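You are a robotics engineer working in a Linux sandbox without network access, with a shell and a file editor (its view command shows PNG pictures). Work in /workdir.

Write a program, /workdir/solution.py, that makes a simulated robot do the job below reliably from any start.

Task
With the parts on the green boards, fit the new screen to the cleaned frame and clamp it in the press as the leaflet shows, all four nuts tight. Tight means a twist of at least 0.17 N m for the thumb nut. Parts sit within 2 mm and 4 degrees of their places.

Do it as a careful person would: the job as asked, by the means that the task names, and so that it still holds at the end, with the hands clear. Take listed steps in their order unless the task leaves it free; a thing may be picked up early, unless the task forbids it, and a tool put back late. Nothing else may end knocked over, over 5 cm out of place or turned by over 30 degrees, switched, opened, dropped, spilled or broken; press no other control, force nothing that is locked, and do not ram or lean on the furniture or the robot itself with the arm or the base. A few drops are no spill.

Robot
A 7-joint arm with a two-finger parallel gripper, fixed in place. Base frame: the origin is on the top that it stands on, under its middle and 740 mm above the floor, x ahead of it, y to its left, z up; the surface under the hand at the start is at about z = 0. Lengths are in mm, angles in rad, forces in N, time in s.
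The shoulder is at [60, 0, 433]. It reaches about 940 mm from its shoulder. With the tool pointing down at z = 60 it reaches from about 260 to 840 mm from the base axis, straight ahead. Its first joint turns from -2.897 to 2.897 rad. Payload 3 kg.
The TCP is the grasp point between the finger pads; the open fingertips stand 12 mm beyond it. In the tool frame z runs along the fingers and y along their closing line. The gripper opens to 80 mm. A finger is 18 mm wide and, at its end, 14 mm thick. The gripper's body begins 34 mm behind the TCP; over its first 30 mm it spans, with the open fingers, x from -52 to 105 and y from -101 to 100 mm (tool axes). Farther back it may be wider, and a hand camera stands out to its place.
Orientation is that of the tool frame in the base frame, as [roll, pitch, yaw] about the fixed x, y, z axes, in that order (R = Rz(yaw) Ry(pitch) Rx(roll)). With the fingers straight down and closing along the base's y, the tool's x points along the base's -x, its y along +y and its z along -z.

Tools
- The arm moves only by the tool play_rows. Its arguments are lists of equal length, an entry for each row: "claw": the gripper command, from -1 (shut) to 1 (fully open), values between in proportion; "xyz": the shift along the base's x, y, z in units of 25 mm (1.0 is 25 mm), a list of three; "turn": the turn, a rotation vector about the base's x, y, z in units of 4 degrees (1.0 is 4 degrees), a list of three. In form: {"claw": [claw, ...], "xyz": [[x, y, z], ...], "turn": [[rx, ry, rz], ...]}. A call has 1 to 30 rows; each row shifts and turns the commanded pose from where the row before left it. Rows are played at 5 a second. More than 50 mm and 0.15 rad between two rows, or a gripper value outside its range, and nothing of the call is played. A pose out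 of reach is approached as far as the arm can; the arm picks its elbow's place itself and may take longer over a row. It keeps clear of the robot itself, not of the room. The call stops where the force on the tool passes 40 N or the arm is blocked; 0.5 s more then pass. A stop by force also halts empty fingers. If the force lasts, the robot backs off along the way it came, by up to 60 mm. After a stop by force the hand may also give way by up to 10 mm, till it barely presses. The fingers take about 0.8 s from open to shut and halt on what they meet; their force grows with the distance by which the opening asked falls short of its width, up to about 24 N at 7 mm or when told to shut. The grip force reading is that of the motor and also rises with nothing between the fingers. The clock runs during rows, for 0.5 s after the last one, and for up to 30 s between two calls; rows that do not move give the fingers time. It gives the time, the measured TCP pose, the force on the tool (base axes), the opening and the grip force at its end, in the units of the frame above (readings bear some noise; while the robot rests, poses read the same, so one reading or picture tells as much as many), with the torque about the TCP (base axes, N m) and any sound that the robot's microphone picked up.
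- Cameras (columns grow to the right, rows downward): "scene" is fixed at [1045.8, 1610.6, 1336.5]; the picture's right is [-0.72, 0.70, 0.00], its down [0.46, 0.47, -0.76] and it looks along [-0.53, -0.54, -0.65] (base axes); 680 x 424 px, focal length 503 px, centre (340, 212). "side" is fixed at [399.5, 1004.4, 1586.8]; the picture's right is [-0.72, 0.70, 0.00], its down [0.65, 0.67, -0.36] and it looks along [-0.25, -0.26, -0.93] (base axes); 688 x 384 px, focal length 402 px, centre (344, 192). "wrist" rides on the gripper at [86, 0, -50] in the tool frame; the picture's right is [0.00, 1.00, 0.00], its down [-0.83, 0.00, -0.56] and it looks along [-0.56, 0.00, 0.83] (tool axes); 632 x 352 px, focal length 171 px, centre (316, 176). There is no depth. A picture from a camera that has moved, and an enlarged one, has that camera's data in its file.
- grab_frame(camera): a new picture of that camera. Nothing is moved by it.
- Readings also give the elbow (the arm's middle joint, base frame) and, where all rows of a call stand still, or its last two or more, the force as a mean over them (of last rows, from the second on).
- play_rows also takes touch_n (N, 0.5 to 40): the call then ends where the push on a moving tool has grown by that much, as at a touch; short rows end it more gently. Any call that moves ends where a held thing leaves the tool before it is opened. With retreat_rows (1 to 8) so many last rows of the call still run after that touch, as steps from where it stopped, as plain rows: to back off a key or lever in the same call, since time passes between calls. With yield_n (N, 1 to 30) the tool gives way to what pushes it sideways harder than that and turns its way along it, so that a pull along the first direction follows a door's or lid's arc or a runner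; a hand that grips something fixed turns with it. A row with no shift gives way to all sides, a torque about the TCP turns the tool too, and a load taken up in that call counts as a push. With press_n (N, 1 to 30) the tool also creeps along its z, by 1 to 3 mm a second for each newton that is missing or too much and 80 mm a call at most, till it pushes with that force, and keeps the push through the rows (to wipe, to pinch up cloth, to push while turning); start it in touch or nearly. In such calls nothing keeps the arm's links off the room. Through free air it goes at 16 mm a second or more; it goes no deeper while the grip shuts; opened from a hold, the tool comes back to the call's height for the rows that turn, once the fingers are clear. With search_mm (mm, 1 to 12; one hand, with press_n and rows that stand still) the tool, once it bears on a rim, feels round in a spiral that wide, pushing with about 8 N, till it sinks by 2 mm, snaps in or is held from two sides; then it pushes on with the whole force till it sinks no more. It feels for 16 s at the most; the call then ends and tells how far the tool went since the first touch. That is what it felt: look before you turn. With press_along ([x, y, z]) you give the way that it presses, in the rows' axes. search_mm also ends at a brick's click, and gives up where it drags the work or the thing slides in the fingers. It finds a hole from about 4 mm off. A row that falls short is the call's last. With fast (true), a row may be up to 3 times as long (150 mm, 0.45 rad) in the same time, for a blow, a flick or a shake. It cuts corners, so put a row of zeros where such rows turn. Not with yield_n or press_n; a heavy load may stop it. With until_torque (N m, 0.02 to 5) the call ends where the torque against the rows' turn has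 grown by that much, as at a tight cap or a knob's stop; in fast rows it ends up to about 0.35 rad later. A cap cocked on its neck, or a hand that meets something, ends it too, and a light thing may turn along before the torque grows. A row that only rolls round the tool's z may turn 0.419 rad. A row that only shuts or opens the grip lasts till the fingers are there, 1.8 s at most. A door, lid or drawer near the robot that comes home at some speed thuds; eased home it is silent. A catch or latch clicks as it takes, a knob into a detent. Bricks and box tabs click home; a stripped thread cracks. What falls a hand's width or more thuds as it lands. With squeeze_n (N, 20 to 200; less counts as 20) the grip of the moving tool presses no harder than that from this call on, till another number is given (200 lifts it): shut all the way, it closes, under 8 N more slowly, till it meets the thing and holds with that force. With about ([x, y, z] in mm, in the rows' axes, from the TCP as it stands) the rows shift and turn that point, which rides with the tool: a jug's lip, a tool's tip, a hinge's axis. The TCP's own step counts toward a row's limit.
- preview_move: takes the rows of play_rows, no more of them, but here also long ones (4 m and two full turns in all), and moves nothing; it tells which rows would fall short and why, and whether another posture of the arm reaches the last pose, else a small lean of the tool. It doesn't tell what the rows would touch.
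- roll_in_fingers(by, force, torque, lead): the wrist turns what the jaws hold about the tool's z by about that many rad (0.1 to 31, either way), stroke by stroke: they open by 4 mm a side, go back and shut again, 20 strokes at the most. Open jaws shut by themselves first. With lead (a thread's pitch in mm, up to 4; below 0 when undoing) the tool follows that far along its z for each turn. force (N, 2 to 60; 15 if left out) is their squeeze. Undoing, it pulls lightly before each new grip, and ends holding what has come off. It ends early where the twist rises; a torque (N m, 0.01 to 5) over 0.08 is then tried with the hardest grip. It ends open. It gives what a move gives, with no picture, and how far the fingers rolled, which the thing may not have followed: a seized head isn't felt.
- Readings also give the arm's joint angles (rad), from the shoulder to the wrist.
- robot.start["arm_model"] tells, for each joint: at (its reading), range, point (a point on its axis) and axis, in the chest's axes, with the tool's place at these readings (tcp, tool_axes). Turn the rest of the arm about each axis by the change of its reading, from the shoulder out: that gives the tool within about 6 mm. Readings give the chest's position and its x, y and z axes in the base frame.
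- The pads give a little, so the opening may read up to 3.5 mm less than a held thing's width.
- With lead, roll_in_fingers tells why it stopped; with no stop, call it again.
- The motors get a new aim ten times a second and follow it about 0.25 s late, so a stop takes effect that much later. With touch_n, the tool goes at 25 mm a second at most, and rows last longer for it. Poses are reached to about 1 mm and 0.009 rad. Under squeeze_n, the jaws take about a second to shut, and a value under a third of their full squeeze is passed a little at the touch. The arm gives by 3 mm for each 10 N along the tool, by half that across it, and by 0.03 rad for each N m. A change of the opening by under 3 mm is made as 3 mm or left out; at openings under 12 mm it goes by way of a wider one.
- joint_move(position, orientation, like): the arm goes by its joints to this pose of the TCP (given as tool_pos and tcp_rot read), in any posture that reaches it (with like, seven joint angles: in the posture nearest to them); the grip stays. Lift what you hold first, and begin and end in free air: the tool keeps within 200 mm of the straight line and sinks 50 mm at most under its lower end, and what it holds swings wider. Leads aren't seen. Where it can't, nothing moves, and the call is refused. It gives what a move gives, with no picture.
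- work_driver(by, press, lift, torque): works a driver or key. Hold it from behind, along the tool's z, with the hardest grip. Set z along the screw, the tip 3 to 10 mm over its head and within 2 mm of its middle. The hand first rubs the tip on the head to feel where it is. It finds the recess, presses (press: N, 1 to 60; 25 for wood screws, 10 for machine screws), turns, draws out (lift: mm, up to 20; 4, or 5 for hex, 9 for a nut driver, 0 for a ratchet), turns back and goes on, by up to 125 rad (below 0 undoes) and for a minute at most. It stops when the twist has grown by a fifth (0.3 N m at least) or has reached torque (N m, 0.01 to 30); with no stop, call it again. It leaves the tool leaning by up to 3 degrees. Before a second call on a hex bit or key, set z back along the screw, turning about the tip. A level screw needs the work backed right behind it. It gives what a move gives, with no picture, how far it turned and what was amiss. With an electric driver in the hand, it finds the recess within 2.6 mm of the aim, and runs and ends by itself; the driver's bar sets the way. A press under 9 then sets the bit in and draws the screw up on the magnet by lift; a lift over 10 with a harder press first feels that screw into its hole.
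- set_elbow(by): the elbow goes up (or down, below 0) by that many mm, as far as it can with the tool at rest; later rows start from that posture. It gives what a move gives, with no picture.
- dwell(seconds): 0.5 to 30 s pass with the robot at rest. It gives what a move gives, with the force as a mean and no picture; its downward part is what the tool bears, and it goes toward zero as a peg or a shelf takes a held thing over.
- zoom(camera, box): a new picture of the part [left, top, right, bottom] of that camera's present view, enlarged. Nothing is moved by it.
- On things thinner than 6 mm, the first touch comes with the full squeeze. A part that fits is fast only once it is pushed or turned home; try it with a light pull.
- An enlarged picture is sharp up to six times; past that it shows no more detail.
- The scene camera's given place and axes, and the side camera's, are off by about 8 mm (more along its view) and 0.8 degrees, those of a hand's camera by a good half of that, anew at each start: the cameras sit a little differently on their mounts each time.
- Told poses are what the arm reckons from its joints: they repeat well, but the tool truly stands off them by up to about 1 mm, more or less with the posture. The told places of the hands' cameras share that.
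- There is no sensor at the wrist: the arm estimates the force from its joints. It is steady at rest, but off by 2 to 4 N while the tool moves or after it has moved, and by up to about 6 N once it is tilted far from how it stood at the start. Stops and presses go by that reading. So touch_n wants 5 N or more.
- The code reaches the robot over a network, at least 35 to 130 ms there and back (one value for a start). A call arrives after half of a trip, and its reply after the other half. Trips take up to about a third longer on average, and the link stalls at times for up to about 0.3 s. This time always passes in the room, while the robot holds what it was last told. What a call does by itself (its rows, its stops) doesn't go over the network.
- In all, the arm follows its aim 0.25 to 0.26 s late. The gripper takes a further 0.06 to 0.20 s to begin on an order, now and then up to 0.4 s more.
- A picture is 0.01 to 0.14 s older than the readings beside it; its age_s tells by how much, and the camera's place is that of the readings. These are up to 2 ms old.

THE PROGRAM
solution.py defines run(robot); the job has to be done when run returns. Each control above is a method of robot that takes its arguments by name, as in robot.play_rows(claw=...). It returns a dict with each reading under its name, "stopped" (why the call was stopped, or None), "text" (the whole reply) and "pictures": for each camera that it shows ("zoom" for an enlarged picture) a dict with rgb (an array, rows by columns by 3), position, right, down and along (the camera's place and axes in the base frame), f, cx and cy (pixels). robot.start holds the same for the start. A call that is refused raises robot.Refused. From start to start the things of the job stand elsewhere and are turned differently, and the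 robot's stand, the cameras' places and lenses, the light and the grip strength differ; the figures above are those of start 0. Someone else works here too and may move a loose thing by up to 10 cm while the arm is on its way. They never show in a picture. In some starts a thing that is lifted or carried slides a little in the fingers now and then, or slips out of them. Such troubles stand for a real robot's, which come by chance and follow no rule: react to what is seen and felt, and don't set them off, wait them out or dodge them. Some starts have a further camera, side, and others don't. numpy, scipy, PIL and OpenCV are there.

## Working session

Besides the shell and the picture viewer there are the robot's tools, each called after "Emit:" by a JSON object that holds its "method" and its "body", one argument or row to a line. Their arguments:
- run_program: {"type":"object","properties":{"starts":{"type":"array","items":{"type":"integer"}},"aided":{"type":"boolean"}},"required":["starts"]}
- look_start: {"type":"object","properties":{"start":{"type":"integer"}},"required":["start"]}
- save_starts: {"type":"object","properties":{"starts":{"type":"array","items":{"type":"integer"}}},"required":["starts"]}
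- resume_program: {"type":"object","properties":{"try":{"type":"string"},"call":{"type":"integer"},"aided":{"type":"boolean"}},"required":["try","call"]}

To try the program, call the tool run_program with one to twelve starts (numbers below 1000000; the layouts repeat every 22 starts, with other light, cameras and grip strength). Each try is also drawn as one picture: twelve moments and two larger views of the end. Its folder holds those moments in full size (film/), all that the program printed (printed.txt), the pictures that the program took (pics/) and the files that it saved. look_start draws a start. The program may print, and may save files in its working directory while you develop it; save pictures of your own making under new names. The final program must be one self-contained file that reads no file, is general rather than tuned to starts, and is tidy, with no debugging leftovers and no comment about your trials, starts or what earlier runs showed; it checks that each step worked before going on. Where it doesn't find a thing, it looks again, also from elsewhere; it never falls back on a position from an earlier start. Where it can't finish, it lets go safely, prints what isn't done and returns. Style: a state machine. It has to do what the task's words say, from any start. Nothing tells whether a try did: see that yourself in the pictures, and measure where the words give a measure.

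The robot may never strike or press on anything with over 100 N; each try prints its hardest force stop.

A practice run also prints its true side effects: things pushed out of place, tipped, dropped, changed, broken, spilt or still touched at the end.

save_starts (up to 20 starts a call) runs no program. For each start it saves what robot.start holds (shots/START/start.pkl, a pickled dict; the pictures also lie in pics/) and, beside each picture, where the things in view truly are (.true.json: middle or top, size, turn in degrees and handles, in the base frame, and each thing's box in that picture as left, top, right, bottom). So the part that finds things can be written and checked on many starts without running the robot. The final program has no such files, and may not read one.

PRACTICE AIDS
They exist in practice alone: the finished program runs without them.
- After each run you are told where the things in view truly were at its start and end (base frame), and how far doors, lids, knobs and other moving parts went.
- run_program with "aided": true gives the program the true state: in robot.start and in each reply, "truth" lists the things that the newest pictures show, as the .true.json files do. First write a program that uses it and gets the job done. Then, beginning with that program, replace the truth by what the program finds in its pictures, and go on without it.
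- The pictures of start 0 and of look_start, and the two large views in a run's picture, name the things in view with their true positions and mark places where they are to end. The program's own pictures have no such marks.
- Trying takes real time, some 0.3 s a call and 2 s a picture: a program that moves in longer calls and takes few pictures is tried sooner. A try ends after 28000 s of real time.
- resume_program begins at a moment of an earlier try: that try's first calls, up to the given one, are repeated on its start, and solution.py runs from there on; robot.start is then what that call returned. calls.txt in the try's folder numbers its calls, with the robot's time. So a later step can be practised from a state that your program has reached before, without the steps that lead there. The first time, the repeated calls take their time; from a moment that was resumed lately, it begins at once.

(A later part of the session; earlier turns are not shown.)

```bash
cd /workdir && cat src/e_*.py src/g_*.py src/h_*.py
```

```text
def shade(image):
    """The picture on a scale on which a shadow counts for less than a change of colour."""
    return np.log(image + 40) @ np.float32(2.5 * np.eye(3) - 0.5)


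def match_edges(view, edges, reach):
    """Looks across each edge sample, reach mm either way, for an edge in the picture.

    Gives the samples that are in the picture, the normals of the planes through the eye that
    hold the edges found, and how clear those edges are (0 to 1).
    """
    pixels = view.project(edges[:, POINT])
    inside = view.contains(pixels, 4)
    edges, pixels = edges[inside], pixels[inside]
    points = edges[:, POINT]
    if not len(points):
        return points, points, np.zeros(0)
    tangent = unit(view.project(points + 0.01 * edges[:, TANGENT]) - pixels)
    normal = tangent[:, ::-1] * (1, -1)
    outward = view.project(points + 0.01 * edges[:, OUTWARD]) - pixels
    normal *= np.where((outward * normal).sum(1) < 0, -1, 1)[:, None]
    span = max(reach * view.scale(points.mean(0)), 1.5)
    step = max(span / 10, 0.5)
    offsets = step * np.arange(-round(span / step) - 2, round(span / step) + 3)
    line = pixels[:, None] + offsets[:, None] * normal[:, None]
    left, middle, right = (view.sample(line + 2 * k * step * tangent[:, None], 0.8 * step) for k in (-1, 0, 1))
    profile = (left + middle + right) / 3
    slope = profile[:, :-2] - profile[:, 2:]
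    steepness = np.linalg.norm(slope, axis=2) * np.where(edges[:, CONTRAST, None] * slope.sum(2) < 0, -1, 1)
    peak = steepness[:, 1:-1] >= np.maximum(np.maximum(steepness[:, :-2], steepness[:, 2:]), 0)
    strength = peak * np.linalg.norm(shade(profile[:, 1:-3]) - shade(profile[:, 3:-1]), axis=2)
    rows, best = np.arange(len(points)), (np.sqrt(strength) * (1 - 0.6 * (offsets[2:-2] / span) ** 2)).argmax(1)
    before, top, after = (steepness[rows, best + i] for i in range(3))
    found = offsets[best + 2] + step * np.clip(0.5 * (before - after) / np.minimum(before - 2 * top + after, -1e-6), -1, 1)
    noise = 0.03 + np.linalg.norm(shade(left[rows, best + 2]) - shade(right[rows, best + 2]), axis=1) / 2
    clarity = strength[rows, best] ** 2 / (strength[rows, best] ** 2 + noise ** 2)
    depth = -((pixels - view.centre) * normal).sum(1) - found
    return points, unit(np.c_[normal, depth / view.f]) @ view.camera[:3, :3].T, clarity


def edge_equations(view, model, reach, boxes=()):
    """The model's edge samples, their planes, their distances from those, and weights."""
    points, planes, clarity = match_edges(view, model.seen_from(view.eye, boxes)[0], reach)
    errors = ((points - view.eye) * planes).sum(1)
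    tolerance = max(reach / 2, 0.8 / view.scale(points.mean(0))) if len(points) else 1.0
    return points, planes, errors, clarity / (1 + (errors / tolerance) ** 2) ** 2


def lever(points, planes, about):
    """How the distances from the planes change with a step of the points about a place."""
    return np.c_[planes, np.cross(points - about, planes)]


def fit(model, start, views, reaches, leeway=(30, 30, 30, 1, 1, 1), boxes=()):
    """Fits a model to pictures. Leeway is how far, in mm and rad, it is likely to be from start.

    Gives the pose and the share of its edges that the pictures bear out.
    """
    where, spring = start, np.diag(1 / np.array(leeway, float) ** 2)
    for reach in reaches:
        matrix, pull, weights = np.zeros((6, 6)), np.zeros(6), []
        placed = model.at(where)
        for view in views:
            points, planes, errors, weight = edge_equations(view, placed, reach, boxes)
            change = lever(points, planes, where[:3, 3])
            matrix += change.T @ (change * weight[:, None]) / reach ** 2
            pull -= change.T @ (weight * errors) / reach ** 2
            weights.extend(weight)
        damping = np.diag([0.1, 0.1, 0.1, 10, 10, 10])
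        where = moved(where, np.linalg.solve(matrix + spring + damping, pull + spring @ difference(start, where)))
    return where, np.sum(weights) / max(len(weights), 10)


def feature_maps(view, points, step, colours):
    """Edge directions and colours of a picture, at a level grid of points."""
    pixels = view.project(points)
    image = view.sample(pixels, 0.5 * step * view.scale(points.mean((0, 1))))
    shades, thirds = shade(image), np.full(3, 1 / 3, "f4")
    slope = (cv2.Sobel(shades, -1, 1, 0) + 1j * cv2.Sobel(shades, -1, 0, 1)) / 8
    either, signed = slope ** 2 @ thirds, slope @ thirds
    either, signed = either / (abs(either) + 0.03 ** 2), signed / (abs(signed) + 0.03)
    maps = [either.real, either.imag, signed.real, signed.imag] + [likeness(image, c) for c in colours]
    inside = view.contains(pixels)
    return [cv2.GaussianBlur(np.float32(m * inside), (0, 0), 0.7) for m in maps]


def search(model, views, frame, turns, spans, step, count=4):
    """The best poses of a model, with their scores, among the given turns and all shifts of up
    to spans along the axes of a frame whose z points to the cameras' side."""
    colours = np.unique(model.skin[model.skin[:, COLOUR] >= 0, COLOUR])
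    nx, ny, nz = (int(np.ceil(span / step)) for span in spans)
    rim = int(1.3 * np.linalg.norm(model.edges[:, POINT], axis=1).max() / step) + 2
    cells = [step * np.arange(-n - rim, n + rim + 1) for n in (nx, ny)]
    heights = step * np.arange(-nz, nz + 1)
    windows = []
    for view in views:
        maps = np.array([feature_maps(view, place(frame, grid(*cells, z)), step, colours) for z in heights])
        windows.append(np.lib.stride_tricks.sliding_window_view(maps, (2 * ny + 1, 2 * nx + 1), (2, 3)))
    results = []
    for turned in turns:
        placed, total = model.at(turned), 0
        for view, window in zip(views, windows):
            eye = place(inverse(frame), view.eye)

            def flat(points):
                return (eye + (points - eye) * eye[2] / (eye[2] - points[:, 2:]))[:, :2] / step

            edges, skin = (rows[::len(rows) // 70 + 1] for rows in placed.seen_from(eye))
            spots = flat(edges[:, POINT])
            normal = unit(flat(edges[:, POINT] + 0.01 * edges[:, TANGENT]) - spots) @ (-1j, 1)
            normal *= np.sign((((flat(edges[:, POINT] + 0.01 * edges[:, OUTWARD]) - spots) @ (1, 1j)) / normal).real)
            signed = edges[:, CONTRAST] != 0
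            wanted = np.where(signed, -edges[:, CONTRAST] * normal, normal ** 2) / max(len(edges), 1)
            channels = np.r_[2 * signed, 2 * signed + 1, 4 + np.searchsorted(colours, skin[:, COLOUR])]
            weights = np.r_[wanted.real, wanted.imag, np.full(len(skin), 0.5 / max(len(skin), 1))]
            columns, rows = np.clip(np.round(np.r_[spots, spots, flat(skin[:, POINT])]), -rim, rim).astype(int).T + rim
            total = total + np.einsum("s,hsyx->hyx", np.float32(weights), window[:, channels, rows, columns])
        k, j, i = np.unravel_index(total.argmax(), total.shape)
        results.append((total.max() / len(views), frame @ shift((i - nx) * step, (j - ny) * step, heights[k]) @ turned))
    best = []
    for score, where in sorted(results, key=lambda result: -result[0]):
        apart = (difference(where, other) for _, other in best)
        if len(best) < count and all(np.linalg.norm(d[:3]) > 4 * step or np.linalg.norm(d[3:]) > 0.35 for d in apart):
            best.append((score, where))
    return best


# ----------------------------------------------------------------------------------------------
# The robot's own shape and reach.
# ----------------------------------------------------------------------------------------------

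TIP = 12.0
HAND_BOXES = [box((-32, -101, -110), (32, 101, -34)), box((-53, -35, -90), (-32, 35, -44)),
              box((32, -30, -100), (97, 30, -48)), box((97, -30, -100), (112, 30, -60)),
              box((-62, -62, -300), (62, 62, -110))]


def finger_boxes(opening, tip=TIP):
    steps = ((9, 0, 14.4, -6.5, tip), (10, 4, 20, -14, -6.5), (11, 8, 26, -34, -14))
    return [box((-x, side * (opening / 2 + inner), back), (x, side * (opening / 2 + outer), front))
            for x, inner, outer, back, front in steps for side in (1, -1)]


def finger_model(opening):
    """The edges of the fingers that the wrist camera sees, in the tool's frame."""
    lines = (((9.0, 9.39, -5.5), (9.0, 9.39, 8.2), Y, -1), ((8.87, 14.29, -5.5), (8.87, 14.29, 8.2), Y, 0),
             ((9.0, 1.5, 9.17), (9.0, 8.4, 9.17), Z, -1), ((-8.0, 1.5, -6.22), (-8.0, 7.0, -6.22), -Z, -1),
             ((9.2, 17.0, -8.63), (10.24, 23.51, -20.0), Y, 0))
    model = Model()
    for start, end, outward, contrast in lines:
        model += edge_model(np.linspace(start, end, 12), unit(np.subtract(end, start)), X, X, outward, 0, contrast)
    model += skin_model(np.linspace((9, 3, -4), (9, 7, 7), 8), X, DARK)
    model = model.at(shift(y=opening / 2))
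    return model + model.at(np.diag([1.0, -1, 1, 1]))


class Chain:
    """The arm's kinematics, for telling what is in easy reach."""

    def __init__(self, start):
        model, chest = start["arm_model"], np.array(start["chest position"])
        self.at, self.axes = np.array(model["at"]), unit(model["axis"])
        self.points = np.array(model["point"]) + chest
        self.low, self.high = np.transpose(model["range"])
        self.tool = pose(model["tcp"] + chest, Rotation.from_matrix(np.transpose(model["tool_axes"])).as_matrix())
        self.shoulder = self.points[0]

    def forward(self, joints):
        """The tool's pose and how it moves with each joint."""
        link, points, axes = np.eye(4), [], []
        rotations = Rotation.from_rotvec(self.axes * (joints - self.at)[:, None]).as_matrix()
        for rotation, point, axis in zip(rotations, self.points, self.axes):
            points.append(place(link, point))
            axes.append(link[:3, :3] @ axis)
            link = link @ pose(point - rotation @ point, rotation)
        tool = link @ self.tool
        return tool, np.c_[np.cross(axes, tool[:3, 3] - points), axes].T

    def polar(self, tool):
        """A tool pose as bearing, radius, height, the wrist's twist, and lean (three numbers)."""
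        away = tool[:3, 3] - self.shoulder
        lean = unit(np.cross(-Z, tool[:3, 2])) * np.radians(angle(-Z, tool[:3, 2]))
        yaw = heading(Rotation.from_rotvec(-lean).apply(-tool[:3, 0]))
        return np.r_[heading(away), np.hypot(*away[:2]), tool[2, 3], wrap(yaw - heading(away) - 45) + 45, lean]

    def unpolar(self, values):
        bearing, radius, height, twist = values[:4]
        position = self.shoulder * (1, 1, 0) + place(turn(Z, bearing), (radius, 0, height))
        return nudge(np.r_[position, values[4:]]) @ tool_down(bearing + twist)

    def twist_cost(self, tool):
        """Grows toward the ends of the wrist's turn, where the elbow would swing aside."""
        return max(abs(self.polar(tool)[3] - 45) - 100, 0) / 12

    def cramp(self, tool):
        """Grows toward the base, where the wrist passes through its straight posture."""
        return max(340 - self.polar(tool)[1], 0) / 40

    def solve(self, goal):
        """Joint angles with the elbow up that hold the tool at a pose; None if it is out of reach."""
        values = self.polar(goal)
        joints = np.array([np.radians(values[0]), 0.5, 0, 2.0, 0, 0.7, -np.radians(values[3])])
        across = place(turn(Z, values[0]), Y)
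        in_plane = self.unpolar(np.r_[values[:4], across * (across @ values[4:])])
        weights = np.array([1, 1, 1, 300, 300, 300])
        low, high = self.low + (0.1, 0.1, 0.1, 0.55, 0.1, 0.02, 0.15), self.high - (0.1, 0.1, 0.1, 0.02, 0.1, 0.1, 0.15)
        for target, rounds in ((in_plane, 8), (goal, 30)):
            for _ in range(rounds):
                tool, change = self.forward(joints)
                error, change = difference(target, tool) * weights, change * weights[:, None]
                if np.linalg.norm(error) < 0.5:
                    break
                held = ((joints <= low) | (joints >= high)) * 1e4
                step = np.linalg.solve(change.T @ change + np.diag(50 + held), change.T @ error)
                joints = np.clip(joints + step * min(1, 0.4 / abs(step).max()), low, high)
        return joints if np.linalg.norm(error) < 0.5 else None


class Trouble(Exception):
    """Something didn't go as planned; the step is tried again."""


class Dropped(Trouble):
    """The held thing has left the fingers."""


class Blocked(Trouble):
    """The hand has met something where the way was thought to be free."""


class Obstructed(Trouble):
    """The held part has landed on something short of its place."""


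class OutOfReach(Trouble):
    """There is no clear way to a place."""


class Arm:
    """Moves the tool and works the fingers. Every move starts from the measured pose."""

    def __init__(self, robot):
        self.robot, self.chain = robot, Chain(robot.start)
        self.claw, self.holding = 1.0, False
        self.read(robot.start)

    def read(self, reply):
        self.reply = reply
        self.tool = pose(reply["tool_pos"], Rotation.from_euler("xyz", reply["tcp_rot"]).as_matrix())
        self.joints, self.opening = np.array(reply["joint angles"]), reply["opening"]
        self.force = np.array(reply["ft_force"])
        if self.holding and (self.opening < 2 or "left the" in (reply["stopped"] or "")):
            self.holding = False
            raise Dropped("the part has left the fingers")
        return reply["stopped"]

    def play(self, steps, **options):
        """Plays steps of six numbers as rows. Gives why they were stopped, if they were."""
        for first in range(0, len(steps), 30):
            rows = np.array(steps[first:first + 30])
            stopped = self.read(self.robot.play_rows(claw=[self.claw] * len(rows), xyz=(rows[:, :3] / 25).tolist(),
                                                     turn=(np.degrees(rows[:, 3:]) / 4).tolist(), **options))
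            if stopped:
                return stopped
        return None

    def steps_through(self, goals, stride):
        steps, last = [], self.tool
        for goal in goals:
            step = difference(goal, last)
            count = int(max(np.linalg.norm(step[:3]) / stride, np.linalg.norm(step[3:]) / 0.14)) + 1
            steps, last = steps + [step / count] * count, goal
        return steps

    def move(self, *goals, stride=48.0):
        """Moves through free air. If something is in the way, it backs away from that."""
        for way in (goals, goals[-1:]):
            steps = self.steps_through(way, stride)
            ends = self.tool[:3, 3] + np.cumsum(steps, 0)[:, :3]
            stopped = self.play(steps)
            if stopped:
                last = steps[np.linalg.norm(ends - self.tool[:3, 3], axis=1).argmin()]
                self.play([-last * min(1, 20 / (np.linalg.norm(last[:3]) + 1e-6))])
                raise Blocked(f"a move was {stopped}")
            miss = np.linalg.norm(self.tool[:3, 3] - goals[-1][:3, 3])
            if miss < 3:
                return
            if miss > 15:
                break
        raise Trouble("a move fell short")

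    def rise(self, height, stride=48.0):
        self.move(shift(z=height) @ self.tool, stride=stride)

    def feel(self, goal, stride=1.0, touch=7.0):
        """Moves slowly until it gets there or touches something. Tells whether it touched.

        The force is only an estimate, so a stop counts once the tool gets no farther on a second go.
        """
        for attempt in range(6):
            before = self.tool[:3, 3]
            stopped = self.play(self.steps_through([goal], stride), touch_n=touch)
            left, went = (np.linalg.norm(self.tool[:3, 3] - point) for point in (goal[:3, 3], before))
            if not stopped or left < 0.8:
                return bool(stopped) or left > 1.5
            if attempt and went < 1:
                break
            stride = min(stride, 0.7)
        return True

    def press(self, force, rows=6, **options):
        """Pushes down with a force for a while, and eases off again. Gives the tool's pose under the push."""
        self.play([np.zeros(6)] * rows, press_n=force, press_along=[0, 0, -1], **options)
        pressed = self.tool
        self.play([np.r_[0, 0, 0.3 * np.clip(self.force[2] - 1, 0, force), 0, 0, 0]])
        return pressed

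    def sound(self, goal):
        """Lowers the tool until it bears on something at about a pose. Gives how far above the pose that is."""
        self.feel(shift(z=-1) @ goal, 1.0, 6.0)
        return (self.press(6) - goal)[2, 3]

    def settle(self, goal, points, tolerance, tries=12, slack=0.5):
        """Corrects the pose until points of the tool's frame are within tolerance of their
        places sideways, and within slack in height."""
        for _ in range(tries):
            errors = place(goal, points) - place(self.tool, points)
            if np.hypot(*errors[:, :2].T).max() < tolerance and abs(errors[:, 2].mean()) < slack:
                return
            self.move(moved(self.tool, 0.8 * difference(goal, self.tool)))

    def set_opening(self, opening):
        claw, self.holding = float(np.clip(opening / 40 - 1, -1, 1)), False
        if claw != self.claw:
            self.claw = claw
            self.play([np.zeros(6)])

    def take_posture(self, goal):
        """Goes by the joints to a pose in free air, with the elbow up. Tells whether it could.
        A long way may be refused, above all with a part in hand; it is then gone in stages."""
        joints = self.chain.solve(goal)
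        for _ in range(0 if joints is None else 10):
            way = joints - self.joints
            if abs(way).max() < 0.05:
                return True
            share = next((share for share in (1, 0.5, 0.25, 0.12) if self.set_joints(self.joints + share * way)), 0)
            if share in (0, 1):
                return share == 1
        return False

    def set_joints(self, joints):
        """Goes to a posture. Tells whether the robot found a way there."""
        goal = self.chain.forward(joints)[0]
        orientation = Rotation.from_matrix(goal[:3, :3]).as_euler("xyz")
        try:
            reply = self.robot.joint_move(position=goal[:3, 3].tolist(), orientation=orientation.tolist(),
                                          like=joints.tolist())
        except self.robot.Refused:
            return False
        return not self.read(reply)

    def contorted(self):
        """Whether the wrist has flipped over, or is about to as the arm unfolds."""
        return abs(self.joints[4]) > (0.7 if self.joints[5] < 0 else 1.7)

    def raise_elbow(self):
        if abs(self.joints[2]) > 0.3:
            self.read(self.robot.set_elbow(by=200))

    def can_follow(self, stations):
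        """Asks the robot whether it could go through the stations, from where it is."""
        poses = [self.tool] + self.arcs(self.tool, stations, 200, 0.6)
        poses = [poses[int(round(i))] for i in np.linspace(0, len(poses) - 1, min(len(poses), 31))]
        rows = np.array([difference(b, a) for a, b in zip(poses, poses[1:])])
        try:
            reply = self.robot.preview_move(claw=[self.claw] * len(rows), xyz=(rows[:, :3] / 25).tolist(),
                                            turn=(np.degrees(rows[:, 3:]) / 4).tolist())
        except self.robot.Refused:
            return False
        return "fall short" not in reply["text"]

    def arcs(self, start, stations, *strides):
        return [p for a, b in zip([start] + stations, stations) for p in self.arc(a, b, *strides)]

    def arc(self, start, goal, stride=44.0, turning_stride=0.135):
        """Poses that swing round the base from start to goal, the way that the wrist can turn."""
        a, b = self.chain.polar(start), self.chain.polar(goal)
        change = abs(b - a)
        length = np.linalg.norm((np.radians(change[0]) * max(a[1], b[1]), change[1], change[2]))
        turning = np.radians(abs((b - a)[0] + (b - a)[3])) + np.linalg.norm(change[4:])
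        count = int(max(length / stride, turning / turning_stride)) + 1
        return [self.chain.unpolar(a + (b - a) * (i + 1) / count) for i in range(count)]


class Camera:
    """The wrist camera. Its true place on the hand is measured on the fingers and the press."""

    WIDE, MIDDLE = (120, 0, 512, 218), (160, 45, 472, 219)

    def __init__(self, arm):
        self.arm = arm
        self.lens = picture = arm.robot.start["pictures"]["wrist"]
        axes = Rotation.from_matrix(np.c_[picture["right"], picture["down"], picture["along"]]).as_matrix()
        self.mount = inverse(arm.tool) @ pose(picture["position"], axes)
        self.white = white_of(picture)
        self.finger_views = []

    def view(self, picture):
        return View(picture, self.arm.tool @ self.mount, self.arm.tool, self.white)

    def zoom(self, bounds):
        return self.view(self.arm.robot.zoom(camera="wrist", box=[float(b) for b in bounds])["pictures"]["zoom"])

    def shoot(self, points):
        """An enlarged picture that holds the given points."""
        whole = self.view(self.lens)
        pixels = np.clip(whole.project(np.asarray(points)), 0, whole.size)
        shape = whole.size / whole.size[0]
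        size = shape * np.clip((np.ptp(pixels, axis=0) / shape).max(), whole.size[0] / 6, whole.size[0])
        corner = np.clip((pixels.min(0) + pixels.max(0) - size) / 2, 0, whole.size - size)
        return self.zoom(np.r_[corner, corner + size])

    def shoot_around(self, middle, radius):
        return self.shoot(middle + radius * np.array([X, -X, Y, -Y]) @ self.arm.tool[:3, :3].T)

    def look_at_fingers(self):
        """Keeps a picture of the empty fingers, and sets the camera's place by it."""
        fingers = finger_model(self.arm.opening)
        view = self.shoot(place(self.arm.tool, fingers.edges[:, POINT] * (1, 1.25, 1.6)))
        view.camera, view.tool, where = self.mount, np.eye(4), np.eye(4)
        if not self.finger_views:
            front = pose((9, 0, 0), np.c_[Y, Z, X])
            where = search(fingers.at(inverse(front)), [view], front, [np.eye(4)], (14, 18, 18), 1.0)[0][1] @ inverse(front)
        where, _ = fit(fingers, where, [view], (2, 1.5, 1, 0.7, 0.5), (30, 30, 30, 0.005, 0.005, 0.005))
        self.mount = inverse(where) @ self.mount
        self.finger_views.append((view, fingers))

    def calibrate(self, model, where, views, reaches):
        """Fits the camera's place and the pose of a level thing together. Gives that pose."""
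        for reach in reaches:
            matrix, pull = np.diag([0.01, 0.01, 0.01, 10, 10, 10, 0.01, 0.01, 0.01, 1e9, 1e9, 10]), np.zeros(12)
            for view, thing, moves in [(v, model.at(where), 1) for v in views] + [(*f, 0) for f in self.finger_views]:
                view.camera = view.tool @ self.mount
                points, planes, errors, weights = edge_equations(view, thing, reach if moves else 0.5)
                own = -lever(place(inverse(view.tool), points), planes @ view.tool[:3, :3], self.mount[:3, 3])
                change = np.c_[own, moves * lever(points, planes, where[:3, 3])]
                weights = weights * (min(view.scale(where[:3, 3]) / 2, 1) ** 2 if moves else 10)
                matrix += change.T @ (change * weights[:, None])
                pull -= change.T @ (weights * errors)
            step = np.linalg.solve(matrix, pull)
            self.mount, where = moved(self.mount, step[:6]), upright(moved(where, step[6:]))
        for view in views:
            view.camera = view.tool @ self.mount
        return where
```

```bash
cd /workdir && cat src/j_*.py src/f_*.py
```

```text
class Scout:
    """Looks at the bench, keeps its map, and takes the hand from place to place."""

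    HEADROOM = 60.0

    def __init__(self, arm, camera):
        self.arm, self.camera = arm, camera
        self.press = self.frame = None
        self.tall = robot_skin(arm.chain.shoulder)
        self.low = np.zeros((0, 3))
        self.fitted = []
        self.surveys = []

    def press_points(self):
        """The press with all that has been fitted to it."""
        return np.vstack([place(self.press, PRESS_POINTS)] + [place(where, part.points) for part, where in self.fitted])

    def over(self, tool, height):
        """Two poses over a pose: the same, raised as far toward a height as the arm can, and one to
        swing from. That one keeps off the base, and doesn't lean where the wrist would flip."""
        chain = self.arm.chain
        values = chain.polar(tool)
        raised = [shift(z=rise) @ tool for rise in np.linspace(max(height - tool[2, 3], 0), 0, 6)]
        first = raised[0] if values[1] > 330 else next((p for p in raised if chain.solve(p) is not None), tool)
        values[1:3] = np.maximum(values[1:3], (300, height))
        values[4:] *= values[1] > 640
        return [first, chain.unpolar(values)]

    def way(self, start, goal, boxes, margin=10.0):
        """The stations of the lowest clear way between two poses; None if there is none."""
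        ends = [start, goal, self.over(start, 0)[1], self.over(goal, 0)[1]]
        headroom = self.HEADROOM + 10 * any(part is PLATE for part, _ in self.fitted)
        base = max(p[2, 3] - lowest(p, boxes) for p in ends) + headroom
        room = min(clearance(p, boxes, self.tall, margin) for p in (start, goal)) - 3
        for height in np.arange(max(base, min(start[2, 3], goal[2, 3])), 480, 30):
            stations = self.over(start, height) + self.over(goal, height)[::-1]
            if all(clearance(p, boxes, self.tall, margin) >= room for p in self.arm.arcs(start, stations, 15)):
                return stations + [goal]
        return None

    def can_visit(self, goals, boxes):
        """Whether there is a clear way through the goals that the arm can follow. The robot is asked
        only as far as the first cramped goal, after which the arm may have to unwind."""
        self.unwind()
        ways = [self.way(before, goal, boxes) for before, goal in zip([self.arm.tool] + goals, goals)]
        count = next((i + 1 for i, goal in enumerate(goals) if self.arm.chain.cramp(goal)), len(goals))
        return None not in ways and self.arm.can_follow(sum(ways[:count], []))

    def unwind(self, load=()):
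        """Brings a contorted arm into an easy posture, high over the bench."""
        arm = self.arm
        if not arm.contorted():
            return
        bearing, radius, height, twist = arm.chain.polar(arm.tool)[:4]
        arm.play(arm.steps_through([shift(z=max(130 - height, 0)) @ arm.tool], 25))
        for outward, upward in ((420, 260), (440, 340), (450, 430)):
            goal = arm.chain.unpolar(np.r_[bearing, outward, upward, np.clip(twist, -45, 135), 0, 0, 0])
            if radius < 500 and clearance(goal, self.hand(load), self.tall, 50) >= 50 and arm.take_posture(goal):
                say('  unwound', arm.joints)  #D
                return

    def hand(self, load=()):
        return HAND_BOXES + finger_boxes(self.arm.opening) + list(load)

    def travel(self, goal, load=(), opening=None):
        """Goes up, across and down to a pose. The fingers may be set to an opening on top."""
        arm = self.arm
        self.unwind(load)
        stations = self.way(arm.tool, goal, self.hand(load))
        if stations is None:
            raise OutOfReach("there is no clear way")
        if stations[0][2, 3] > arm.tool[2, 3] + 3:
            arm.move(stations[0])
        poses = [arm.tool] + arm.arcs(arm.tool, stations[1:-1])
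        arm.move(*[p for last, p in zip(poses, poses[1:]) if abs(difference(p, last)).max() > 0.02] or stations[-2:-1])
        arm.raise_elbow()
        if opening is not None:
            arm.set_opening(opening)
        if not load:
            if stations[-2][2, 3] > goal[2, 3] + 1:
                arm.move(goal, stride=30)
        elif arm.feel(goal, 5, 8) and np.linalg.norm((arm.tool - goal)[:3, 3]) > 3:
            raise Obstructed("something is in the way")

    def eye_at(self, point, yaw, pitch):
        """The tool's pose that has the camera at a point."""
        turned = tool_down(yaw, pitch)
        return shift(*(point - place(turned, self.camera.mount[:3, 3]))) @ turned

    def lookout(self, bearing, radius=450):
        return self.arm.chain.unpolar(np.r_[bearing, radius, 430, 0, 0, 0, 0]) @ turn(Y, 12)

    def round_mast(self):
        """Frees an arm that is caught behind the mast on its stand, by going the other way round."""
        arm = self.arm
        start = arm.chain.polar(arm.tool)
        for bearing, radius in ((start[0], 580), (140, 580), (175, 450)):
            goal = arm.chain.unpolar(np.r_[bearing, radius, 400, start[3:]])
            arm.play(arm.steps_through(arm.arc(arm.tool, goal), 30))
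            say('  off mast', arm.tool[:3, 3], arm.joints, arm.reply['elbow'])  #D
        for bearing in (-150, -100, -50, 0):
            arm.take_posture(self.lookout(bearing, 380))
            say('  round', arm.tool[:3, 3], arm.joints, arm.reply['elbow'])  #D

    def find_press(self):
        """Looks for the press from high up, and from further sides till it is clear where its arrow points."""
        start = self.arm.chain.polar(self.arm.tool)[0]
        first = min(start, 85)
        if not self.arm.take_posture(self.lookout(first)) and start > first:
            self.round_mast()
        for bearing in sorted((first, 0, 60, -60, -120), key=lambda b: abs(b - first)):
            lead, where = self.sight_press(bearing)
            if where is not None:
                break
        else:
            raise Trouble("the press isn't to be seen")
        for aside in (0, 22, -22):
            if lead < 0.1:
                other = self.sight_press(heading(where[:3, 3] - self.arm.chain.shoulder) + aside)
                lead, where = other if other[0] > lead else (lead, where)
        self.press = upright(where)

    def sight_press(self, bearing):
        """Looks along a bearing. Gives by how much the press fits better than it would the other way round,
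        and its pose, which is None if it isn't in view."""
        arm, camera = self.arm, self.camera
        if not arm.take_posture(self.lookout(bearing)):
            return 0, None
        view = camera.zoom((60, 0, 572, 212))
        below = pose((*view.eye[:2], 12)) @ turn(Z, bearing) @ shift(x=120)
        for _, guess in search(PRESS, [view], below, leans([Z], range(0, 360, 5)), (330, 550, 0), 5.0, 3):
            close = camera.shoot_around(guess[:3, 3], 125)
            (score, guess), (rival, _) = search(PRESS, [close], guess, leans([Z], np.r_[-8:9:2, 172:189:2]), (16, 16, 6), 2.0, 2)
            where, share = fit(PRESS, guess, [close], (4, 3, 2, 1.5, 1), (30, 30, 5, 0.003, 0.003, 1))
            say('  press?', '%.0f %.2f %.2f %.2f' % (bearing, score, rival, share), where[:3, 3], heading(where[:3, 0]))  #D
            if score + share > 1:
                return score - rival, where
        return 0, None

    def overhead(self, eye, pitch):
        """A clear and reachable pose near the one that has the camera at a point; None if there is none."""
        tool = self.eye_at(eye, heading(-self.press[:3, 1]), pitch)
        away = (tool[:3, 3] - self.arm.chain.shoulder) * (1, 1, 0)
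        tool = shift(*(unit(away) * np.clip(np.linalg.norm(away), 300, 760) - away)) @ tool
        for _ in range(12):
            if self.arm.chain.solve(tool) is None:
                tool = shift(*(unit(away) * (20 if np.linalg.norm(away) < 450 else -20))) @ tool
            elif clearance(tool, self.hand(), self.tall, 20) < 20:
                tool = shift(z=30) @ tool
            else:
                return tool
        return None

    def pictures_from(self, eyes, pitch, bounds):
        views = []
        for tool in (self.overhead(eye, pitch) for eye in eyes):
            if tool is None or any(np.linalg.norm((tool - view.tool)[:3, 3]) < 40 for view in views):
                continue
            poses = self.arm.arc(self.arm.tool, tool)
            if views and not self.arm.contorted() and all(clearance(p, self.hand(), self.tall, 15) >= 15 for p in poses):
                self.arm.move(*poses)
            else:
                self.travel(tool)
            views.append(self.camera.zoom(bounds))
        return views

    def fly_over(self, middle, columns, rows, height):
        spots = [(x, y, height) for i, y in enumerate(rows) for x in columns[::(-1) ** i]]
        eyes = place(pose(np.multiply(middle, (1, 1, 0)), self.press[:3, :3]), spots)
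        return self.pictures_from(eyes, 25, self.camera.MIDDLE)

    def survey_bench(self, aside=0):
        """Flies over the whole bench and maps it. The first time, it also notes what stands tall."""
        views = self.fly_over(self.press[:3, 3] + aside, (-340, -160, 20, 200), (280, 140, 0, -140), 420)
        if not self.surveys:
            eyes = place(self.press, ((-60, 60, 420), (-130, 60, 460), (-130, 130, 410), (-200, 60, 420)))
            fronts = self.pictures_from(eyes, -18, self.camera.WIDE)
            self.press = self.camera.calibrate(PRESS, self.press, views + fronts, (6, 4, 3, 2, 1.5))
            things = tall_things(agreed(relief(fronts, np.arange(-10, 310, 4.0), 2), 6))
            self.tall = np.vstack([self.tall, things, back_wall(self.press, things)])
        self.surveys.append(Survey(views, self.press[:3, 3], 620, bool(self.surveys)))
        self.low = thinned(agreed(self.surveys[-1].clouds, 3), 2)
        keep('survey', views, low=self.low, tall=self.tall, press=self.press, args=(self.press[:3, 3], 620, len(self.surveys) > 1)); say('survey', len(views))  #D

    def survey_around(self, middle, reach=170):
        """Looks over a part of the bench from lower down, and maps it anew."""
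        views = self.fly_over(middle + 35 * self.press[:3, 1], (-90, 0, 90), (90, 0, -90), 250)
        if len(views) > 2:
            self.surveys.append(Survey(views, middle, reach, True))
            fresh = near(thinned(agreed(self.surveys[-1].clouds, 2.5), 2), middle, reach)
            self.low = np.vstack([self.low[np.hypot(*(self.low - middle)[:, :2].T) > reach], fresh])
            keep('around', views, args=(middle, reach, True)); say('around', middle, len(views))  #D

    def in_sight(self, point, eye, margin):
        """Whether the line of sight to a point passes the tall things by a margin."""
        tall = near(self.tall, point, np.linalg.norm(eye - point) + margin)
        return cKDTree(np.linspace(eye, point, 40)).query(tall)[0].min(initial=np.inf) > margin

    def viewpoints(self, target, height, yaws=()):
        """Three clear and reachable poses from which the camera sees a point from different sides."""
        arm, boxes = self.arm, self.hand()
        now = heading(-arm.tool[:3, 0])
        patterns = ((0, ((-0.55, 0.4), (-0.55, -0.4), (0.03, 0))), (15, ((-0.45, 0.4), (-0.45, -0.4), (0.25, 0))),
                    (-20, ((-1.1, 0.35), (-1.1, -0.35), (-0.5, 0))))
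        options = []
        for yaw, (pitch, offsets), aside, scale in itertools.product(
                yaws if len(yaws) else now + np.arange(0, 360, 30), patterns, (0, 0.45, -0.45), (1, 1.25, 1.6, 2.2)):
            eyes = [target + place(turn(Z, yaw), (x, y + aside, 1)) * height * scale for x, y in offsets]
            tools = [self.eye_at(eye, yaw, pitch) for eye in eyes]
            cost = abs(wrap(yaw - now)) / 120 + abs(pitch) / 5 + 3 * abs(aside) + 6 * (scale - 1)
            options.append((cost + max(arm.chain.twist_cost(tool) + arm.chain.cramp(tool) for tool in tools), eyes, tools))
        for _, eyes, tools in sorted(options, key=lambda option: option[0]):
            if (all(clearance(shift(z=rise) @ tool, boxes, self.tall, 15) >= 15 for tool in tools for rise in (0, 50, 100))
                    and all(self.in_sight(target + 15 * Z, eye, 10) for eye in eyes)
                    and all(arm.chain.solve(tool) is not None for tool in tools)):
                tools.sort(key=lambda tool: np.linalg.norm((tool - arm.tool)[:3, 3]))
                if self.can_visit(tools, boxes):
                    return tools
        raise OutOfReach("there is no place to look from")

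    def inspect(self, target, large, yaws=()):
        """Three close pictures of a place, for a large part or a small one."""
        views = []
        for tool in self.viewpoints(target, 190 if large else 160, yaws):
            self.travel(tool)
            views.append(self.camera.shoot_around(target, 95 if large else 45))
        return views

    def measure_press(self):
        middle, camera = self.press[:3, 3], self.camera
        views = self.inspect(middle, True, [heading(-self.press[:3, 1]) + a for a in (0, 20, -20)])
        self.arm.set_opening(30)
        camera.look_at_fingers()
        self.arm.set_opening(80)
        views += self.inspect(middle, True, [heading(self.press[:3, 0]) + a for a in (0, 20, -20)])
        self.press = camera.calibrate(PRESS, self.press, views, (3, 2, 1.5, 1, 0.8, 0.6, 0.6))

    def forget(self, part, where):
        """Takes a part off the map. Under a large one there may be a rest that was hidden."""
        self.low = self.low[distance_to(self.low, [part.box(where)]) > 9]
        if part.large and tilt(where) < 5:
            rest = patch(rectangle(*(1.5 * part.high[:2])), part.low[2] - 3, 6).skin[:, POINT]
            self.low = np.vstack([self.low, place(where, rest)])

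    def note_obstacle(self, point):
        """Puts something that was felt near a point on the map."""
        self.low = np.vstack([self.low, patch(circle(40, point[:2]), 12, 4).skin[:, POINT]])

    def free_spots(self, part, wish, taken):
        """Level poses on the bench with room for a part, the handiest and the nearest to a wish first.
        taken: points that are known to belong to things."""
        extents = [np.percentile(place(inverse(self.press), points), (2, 98), axis=0)
                   for points in (self.surveys[0].bare_top(), self.low[abs(self.low[:, 2]) < 4])]
        low, high = np.min(extents, (0, 1))[:2], np.max(extents, (0, 1))[:2]
        middles = grid(*(np.arange(a, b, 12) for a, b in zip(low, high)), -self.press[2, 3]).reshape(-1, 3)
        away = np.hypot(*(place(self.press, middles) - self.arm.chain.shoulder)[:, :2].T)
        middles, away = middles[(away > 330) & (away < 740)], away[(away > 330) & (away < 740)]
        solid_points = np.vstack([self.low[self.low[:, 2] > 2.5], self.press_points(), self.tall, taken])
        things, marks, tall = (cKDTree(place(inverse(self.press), points)[:, :2]) for points in (solid_points, self.low, self.tall))
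        cost = np.linalg.norm(place(self.press, middles) - wish, axis=1) + 2 * np.maximum(abs(away - 540) - 80, 0)
        cost += 8 * np.maximum(160 - tall.query(middles[:, :2])[0], 0) + 4 * np.maximum(30 - marks.query(middles[:, :2])[0], 0)
        if part.large:
            footprint, margin = grid(*np.linspace(part.low, part.high, 13).T[:2]).reshape(-1, 3), 9
        else:
            footprint, margin = np.zeros((1, 3)), part.radius + 12
        spots = []
        for turned in leans([Z], range(0, 180, 30) if part.large else [0]):
            covered = (middles[:, None] + place(turned, footprint))[..., :2]
            room = things.query(covered, distance_upper_bound=margin + 30)[0].min(1) - margin
            inside = np.minimum(covered - low, high - covered).min((1, 2)) - (0 if part.large else 50)
            total = cost + 5 * np.maximum(30 - room, 0) + 2 * np.maximum(30 - inside, 0)
            spots += [(total[i], self.press @ shift(*middles[i]) @ turned) for i in np.flatnonzero((room > 0) & (inside > 0))]
        return [spot for _, spot in sorted(spots, key=lambda spot: spot[0])]


# ----------------------------------------------------------------------------------------------
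# Telling the parts: roughly in the pictures of a survey, closely in pictures from near by.
# ----------------------------------------------------------------------------------------------

FREE, LEVEL = (30, 30, 30, 1, 1, 1), (30, 30, 30, 0.002, 0.002, 1)


def colour_share(model, view, boxes=()):
    """How well the least fitting colour of a model's skin is borne out by a picture."""
    skin = model.seen_from(view.eye, boxes)[1]
    skin = skin[view.contains(view.project(skin[:, POINT]))]
    if not len(skin):
        return 0.0
    seen = view.sample(view.project(skin[:, POINT])[None])
    groups = {colour: skin[:, COLOUR] == colour for colour in set(skin[:, COLOUR])}
    return min(likeness(seen, colour)[0, group].mean() for colour, group in groups.items() if group.mean() > 0.04)


def colour_at(points, views, colour):
    return np.mean([likeness(view.sample(view.project(points)[None]), colour).mean() for view in views])


def credence(part, where, views, boxes=()):
    """How well pictures bear out a part at a pose. Each picture may be a little off."""
    total = 0.0
    for view in views:
        reach = max(0.3, 1.2 / view.scale(where[:3, 3]))
        near, share = fit(part.model, where, [view], reach * np.array([2, 1.5, 1]), (0.5,) * 3 + (0.01,) * 3, boxes)
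        total += share * (1 + 2 * colour_share(part.model.at(near), view, boxes)) / 3
    return total / len(views)


def recognise(part, views, near):
    """The likeliest pose of a part near a point, and its credence."""
    step = np.clip(part.radius / 12, 0.6, 3.5)
    coarse, fine = step * np.array([2.5, 2, 1.5, 1.5, 1]), (min(step, 1.5), 1, 0.8, 0.6)
    spans, turning = (8 + 0.2 * part.radius,) * 2 + (8,), np.clip(np.degrees(2 * step / part.radius), 5, 12)

    def tried(start, first, then):
        where, _ = fit(part.model, fit(part.model, start, views, coarse, first)[0], views, fine, then)
        return credence(part, where, views) * (1.15 if then is LEVEL else 1 if where[2, 2] > -0.5 else 0.85), where

    resting = [found for rest in part.rests
               for found in search(part.model, views, pose(near), part.turns_at(rest, turning), spans, step, 3)]
    leaning = search(part.model, views, pose(near), part.leaning_turns(turning), spans, 1.3 * step, 4)
    results = [tried(where, LEVEL, LEVEL) for _, where in resting]
    results += [tried(where, first, FREE) for _, where in resting[:1] + leaning for first in (LEVEL, FREE)]
    _, best = max(results, key=lambda result: result[0])
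    results += [tried(best @ twin, LEVEL, LEVEL if abs(wrap(tilt(best @ twin), 90)) < 0.5 else FREE) for twin in part.twins]
    score, best = max(results, key=lambda result: result[0])
    return best @ turn(X, 180) if part is SLEEVE and best[2, 2] < 0 else best, score


class Survey:
    """Pictures of the bench from above, and hunches of where parts are in them.

    It covers what lies within reach of a middle. If it is astray, it is made for a part that has
    left its place and may lie anyhow.
    """

    CELL = 2.0

    def __init__(self, views, middle, reach, astray):
        self.views, self.astray = views, astray
        self.clouds = relief(views, np.arange(-6, 64, 2.0), 2)
        self.cells = np.float32(grid(*(np.arange(c - reach, c + reach, self.CELL) for c in middle[:2]), 10))
        self.ranked = {}

    def colour_map(self, colour):
        corner = self.cells[0, 0]
        to_bench = np.array([[self.CELL, 0, corner[0]], [0, self.CELL, corner[1]], [0, 0, 1]])
        total = np.float32((0, 0.5))
        for view in self.views:
            seen = np.dstack([likeness(view.image.blurred(-1), colour), np.ones(view.size[::-1])]).astype("f4")
            total = total + cv2.warpPerspective(seen, view.homography(corner[2]) @ to_bench, self.cells.shape[1::-1],
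                                                flags=cv2.INTER_LINEAR | cv2.WARP_INVERSE_MAP)
        return total[..., 0] / total[..., 1]

    def bare_top(self):
        """Points of the largest white part of the bench."""
        cells = self.cells[::3, ::3] * (1, 1, 0)
        seen = [np.where(view.contains(view.project(cells)), view.sample(view.project(cells), 2).min(2), 0)
                for view in self.views]
        light = np.sum(seen, 0) / np.maximum(np.count_nonzero(seen, 0), 1)
        white = cv2.erode(np.uint8(light > 0.83 * np.percentile(light, 97)), np.ones((5, 5), "u1"))
        labels = cv2.connectedComponents(white)[1]
        return cells[labels == 1 + np.bincount(labels.ravel())[1:].argmax()]

    def height_map(self, low, high):
        points = np.vstack(self.clouds)
        index = np.round((points[(points[:, 2] > low) & (points[:, 2] < high)] - self.cells[0, 0]) / self.CELL)
        index = index[((index[:, :2] >= 0) & (index[:, :2] < self.cells.shape[1::-1])).all(1)].astype(int)
        result = np.zeros(self.cells.shape[:2], "f4")
        result[index[:, 1], index[:, 0]] = 1
        return result

    def spots(self, part, at_home):
        """Places that show the sign of a part."""
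        by_height = isinstance(part.sign, tuple)
        if at_home:
            signs = -self.colour_map(GREEN)
        elif by_height:
            signs = self.height_map(*part.sign)
        else:
            signs = self.colour_map(part.sign)
        size, spacing = (12, 12) if part is PLATE else (min(*part.high[:2], 25), min(1.2 * part.radius, 50))
        signs = cv2.GaussianBlur(signs, (0, 0), 0.7 * size / self.CELL)
        surround, faintest = (1, 0.05) if at_home else (1.5, 0.01) if by_height and size < 10 else (0.7, 0.05)
        if size < 20:
            signs -= surround * cv2.GaussianBlur(signs, (0, 0), 2 * size / self.CELL)
        for _ in range(30 if part.radius > 20 else 300 if part is SLEEVE else 150):
            _, strength, _, (column, row) = cv2.minMaxLoc(signs)
            if strength < faintest:
                return
            cv2.circle(signs, (column, row), int(spacing / self.CELL), 0, -1)
            yield self.cells[row, column].astype(float)

    def rate(self, part, spot, at_home):
        """How well a part fits near a spot, and its pose there."""
        views = [view for view in self.views if view.contains(view.project(spot), 5)]
        views = sorted(views, key=lambda view: np.linalg.norm(view.eye - spot))[:3]
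        if not views:
            return 0.0, pose(spot)
        step = np.clip(part.radius / 12, 0.7 / views[0].scale(spot), 4)
        span = 12 if part is PLATE else np.clip(0.55 * part.radius, 6, 40)
        turns = part.turns_at(0, np.clip(np.degrees(1.5 * step / part.radius), 5, 20))
        if not part.large and not at_home:
            turns += part.turns_at(90, 15 if part is STOP else 30)
        model, level, rise = (part.model + part.home, 15, 2) if at_home else (part.model, part.high[2] + 9, 9)
        score, where = search(model, views, shift(*spot[:2], level), turns, (span, span, rise), step, 1)[0]
        if at_home:
            score *= 1.5 * np.mean([colour_share(part.home.at(where), view) for view in views])
        if part is SLEEVE:
            score *= 0.5 + self.isolation(part, where)
        return score * (1 + np.mean([colour_share(part.model.at(where), view) for view in views])) / 2, where

    def isolation(self, part, where):
        """The share that a part has of all that is as high as its top around it."""
        around = np.vstack([near(cloud, where[:3, 3], 2.1 * part.radius) for cloud in self.clouds])
        around = around[around[:, 2] > place(where, part.points)[:, 2].max() - 6]
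        return len(near(around, where[:3, 3], part.radius)) / (len(around) + 20)

    def hunches(self, part):
        """The scores and poses that are worth a closer look, the best first."""
        if part not in self.ranked:
            at_home = part.home is not None and not self.astray
            self.ranked[part] = kept = []
            spots = sorted(self.spots(part, at_home), key=lambda spot: (spot[0] // 120, spot[1]))
            for score, where in sorted((self.rate(part, spot, at_home) for spot in spots), key=lambda rated: -rated[0]):
                if all(np.linalg.norm((where - other)[:2, 3]) > 0.7 * part.radius for _, other in kept):
                    kept.append((score, where))
        return self.ranked[part]
```

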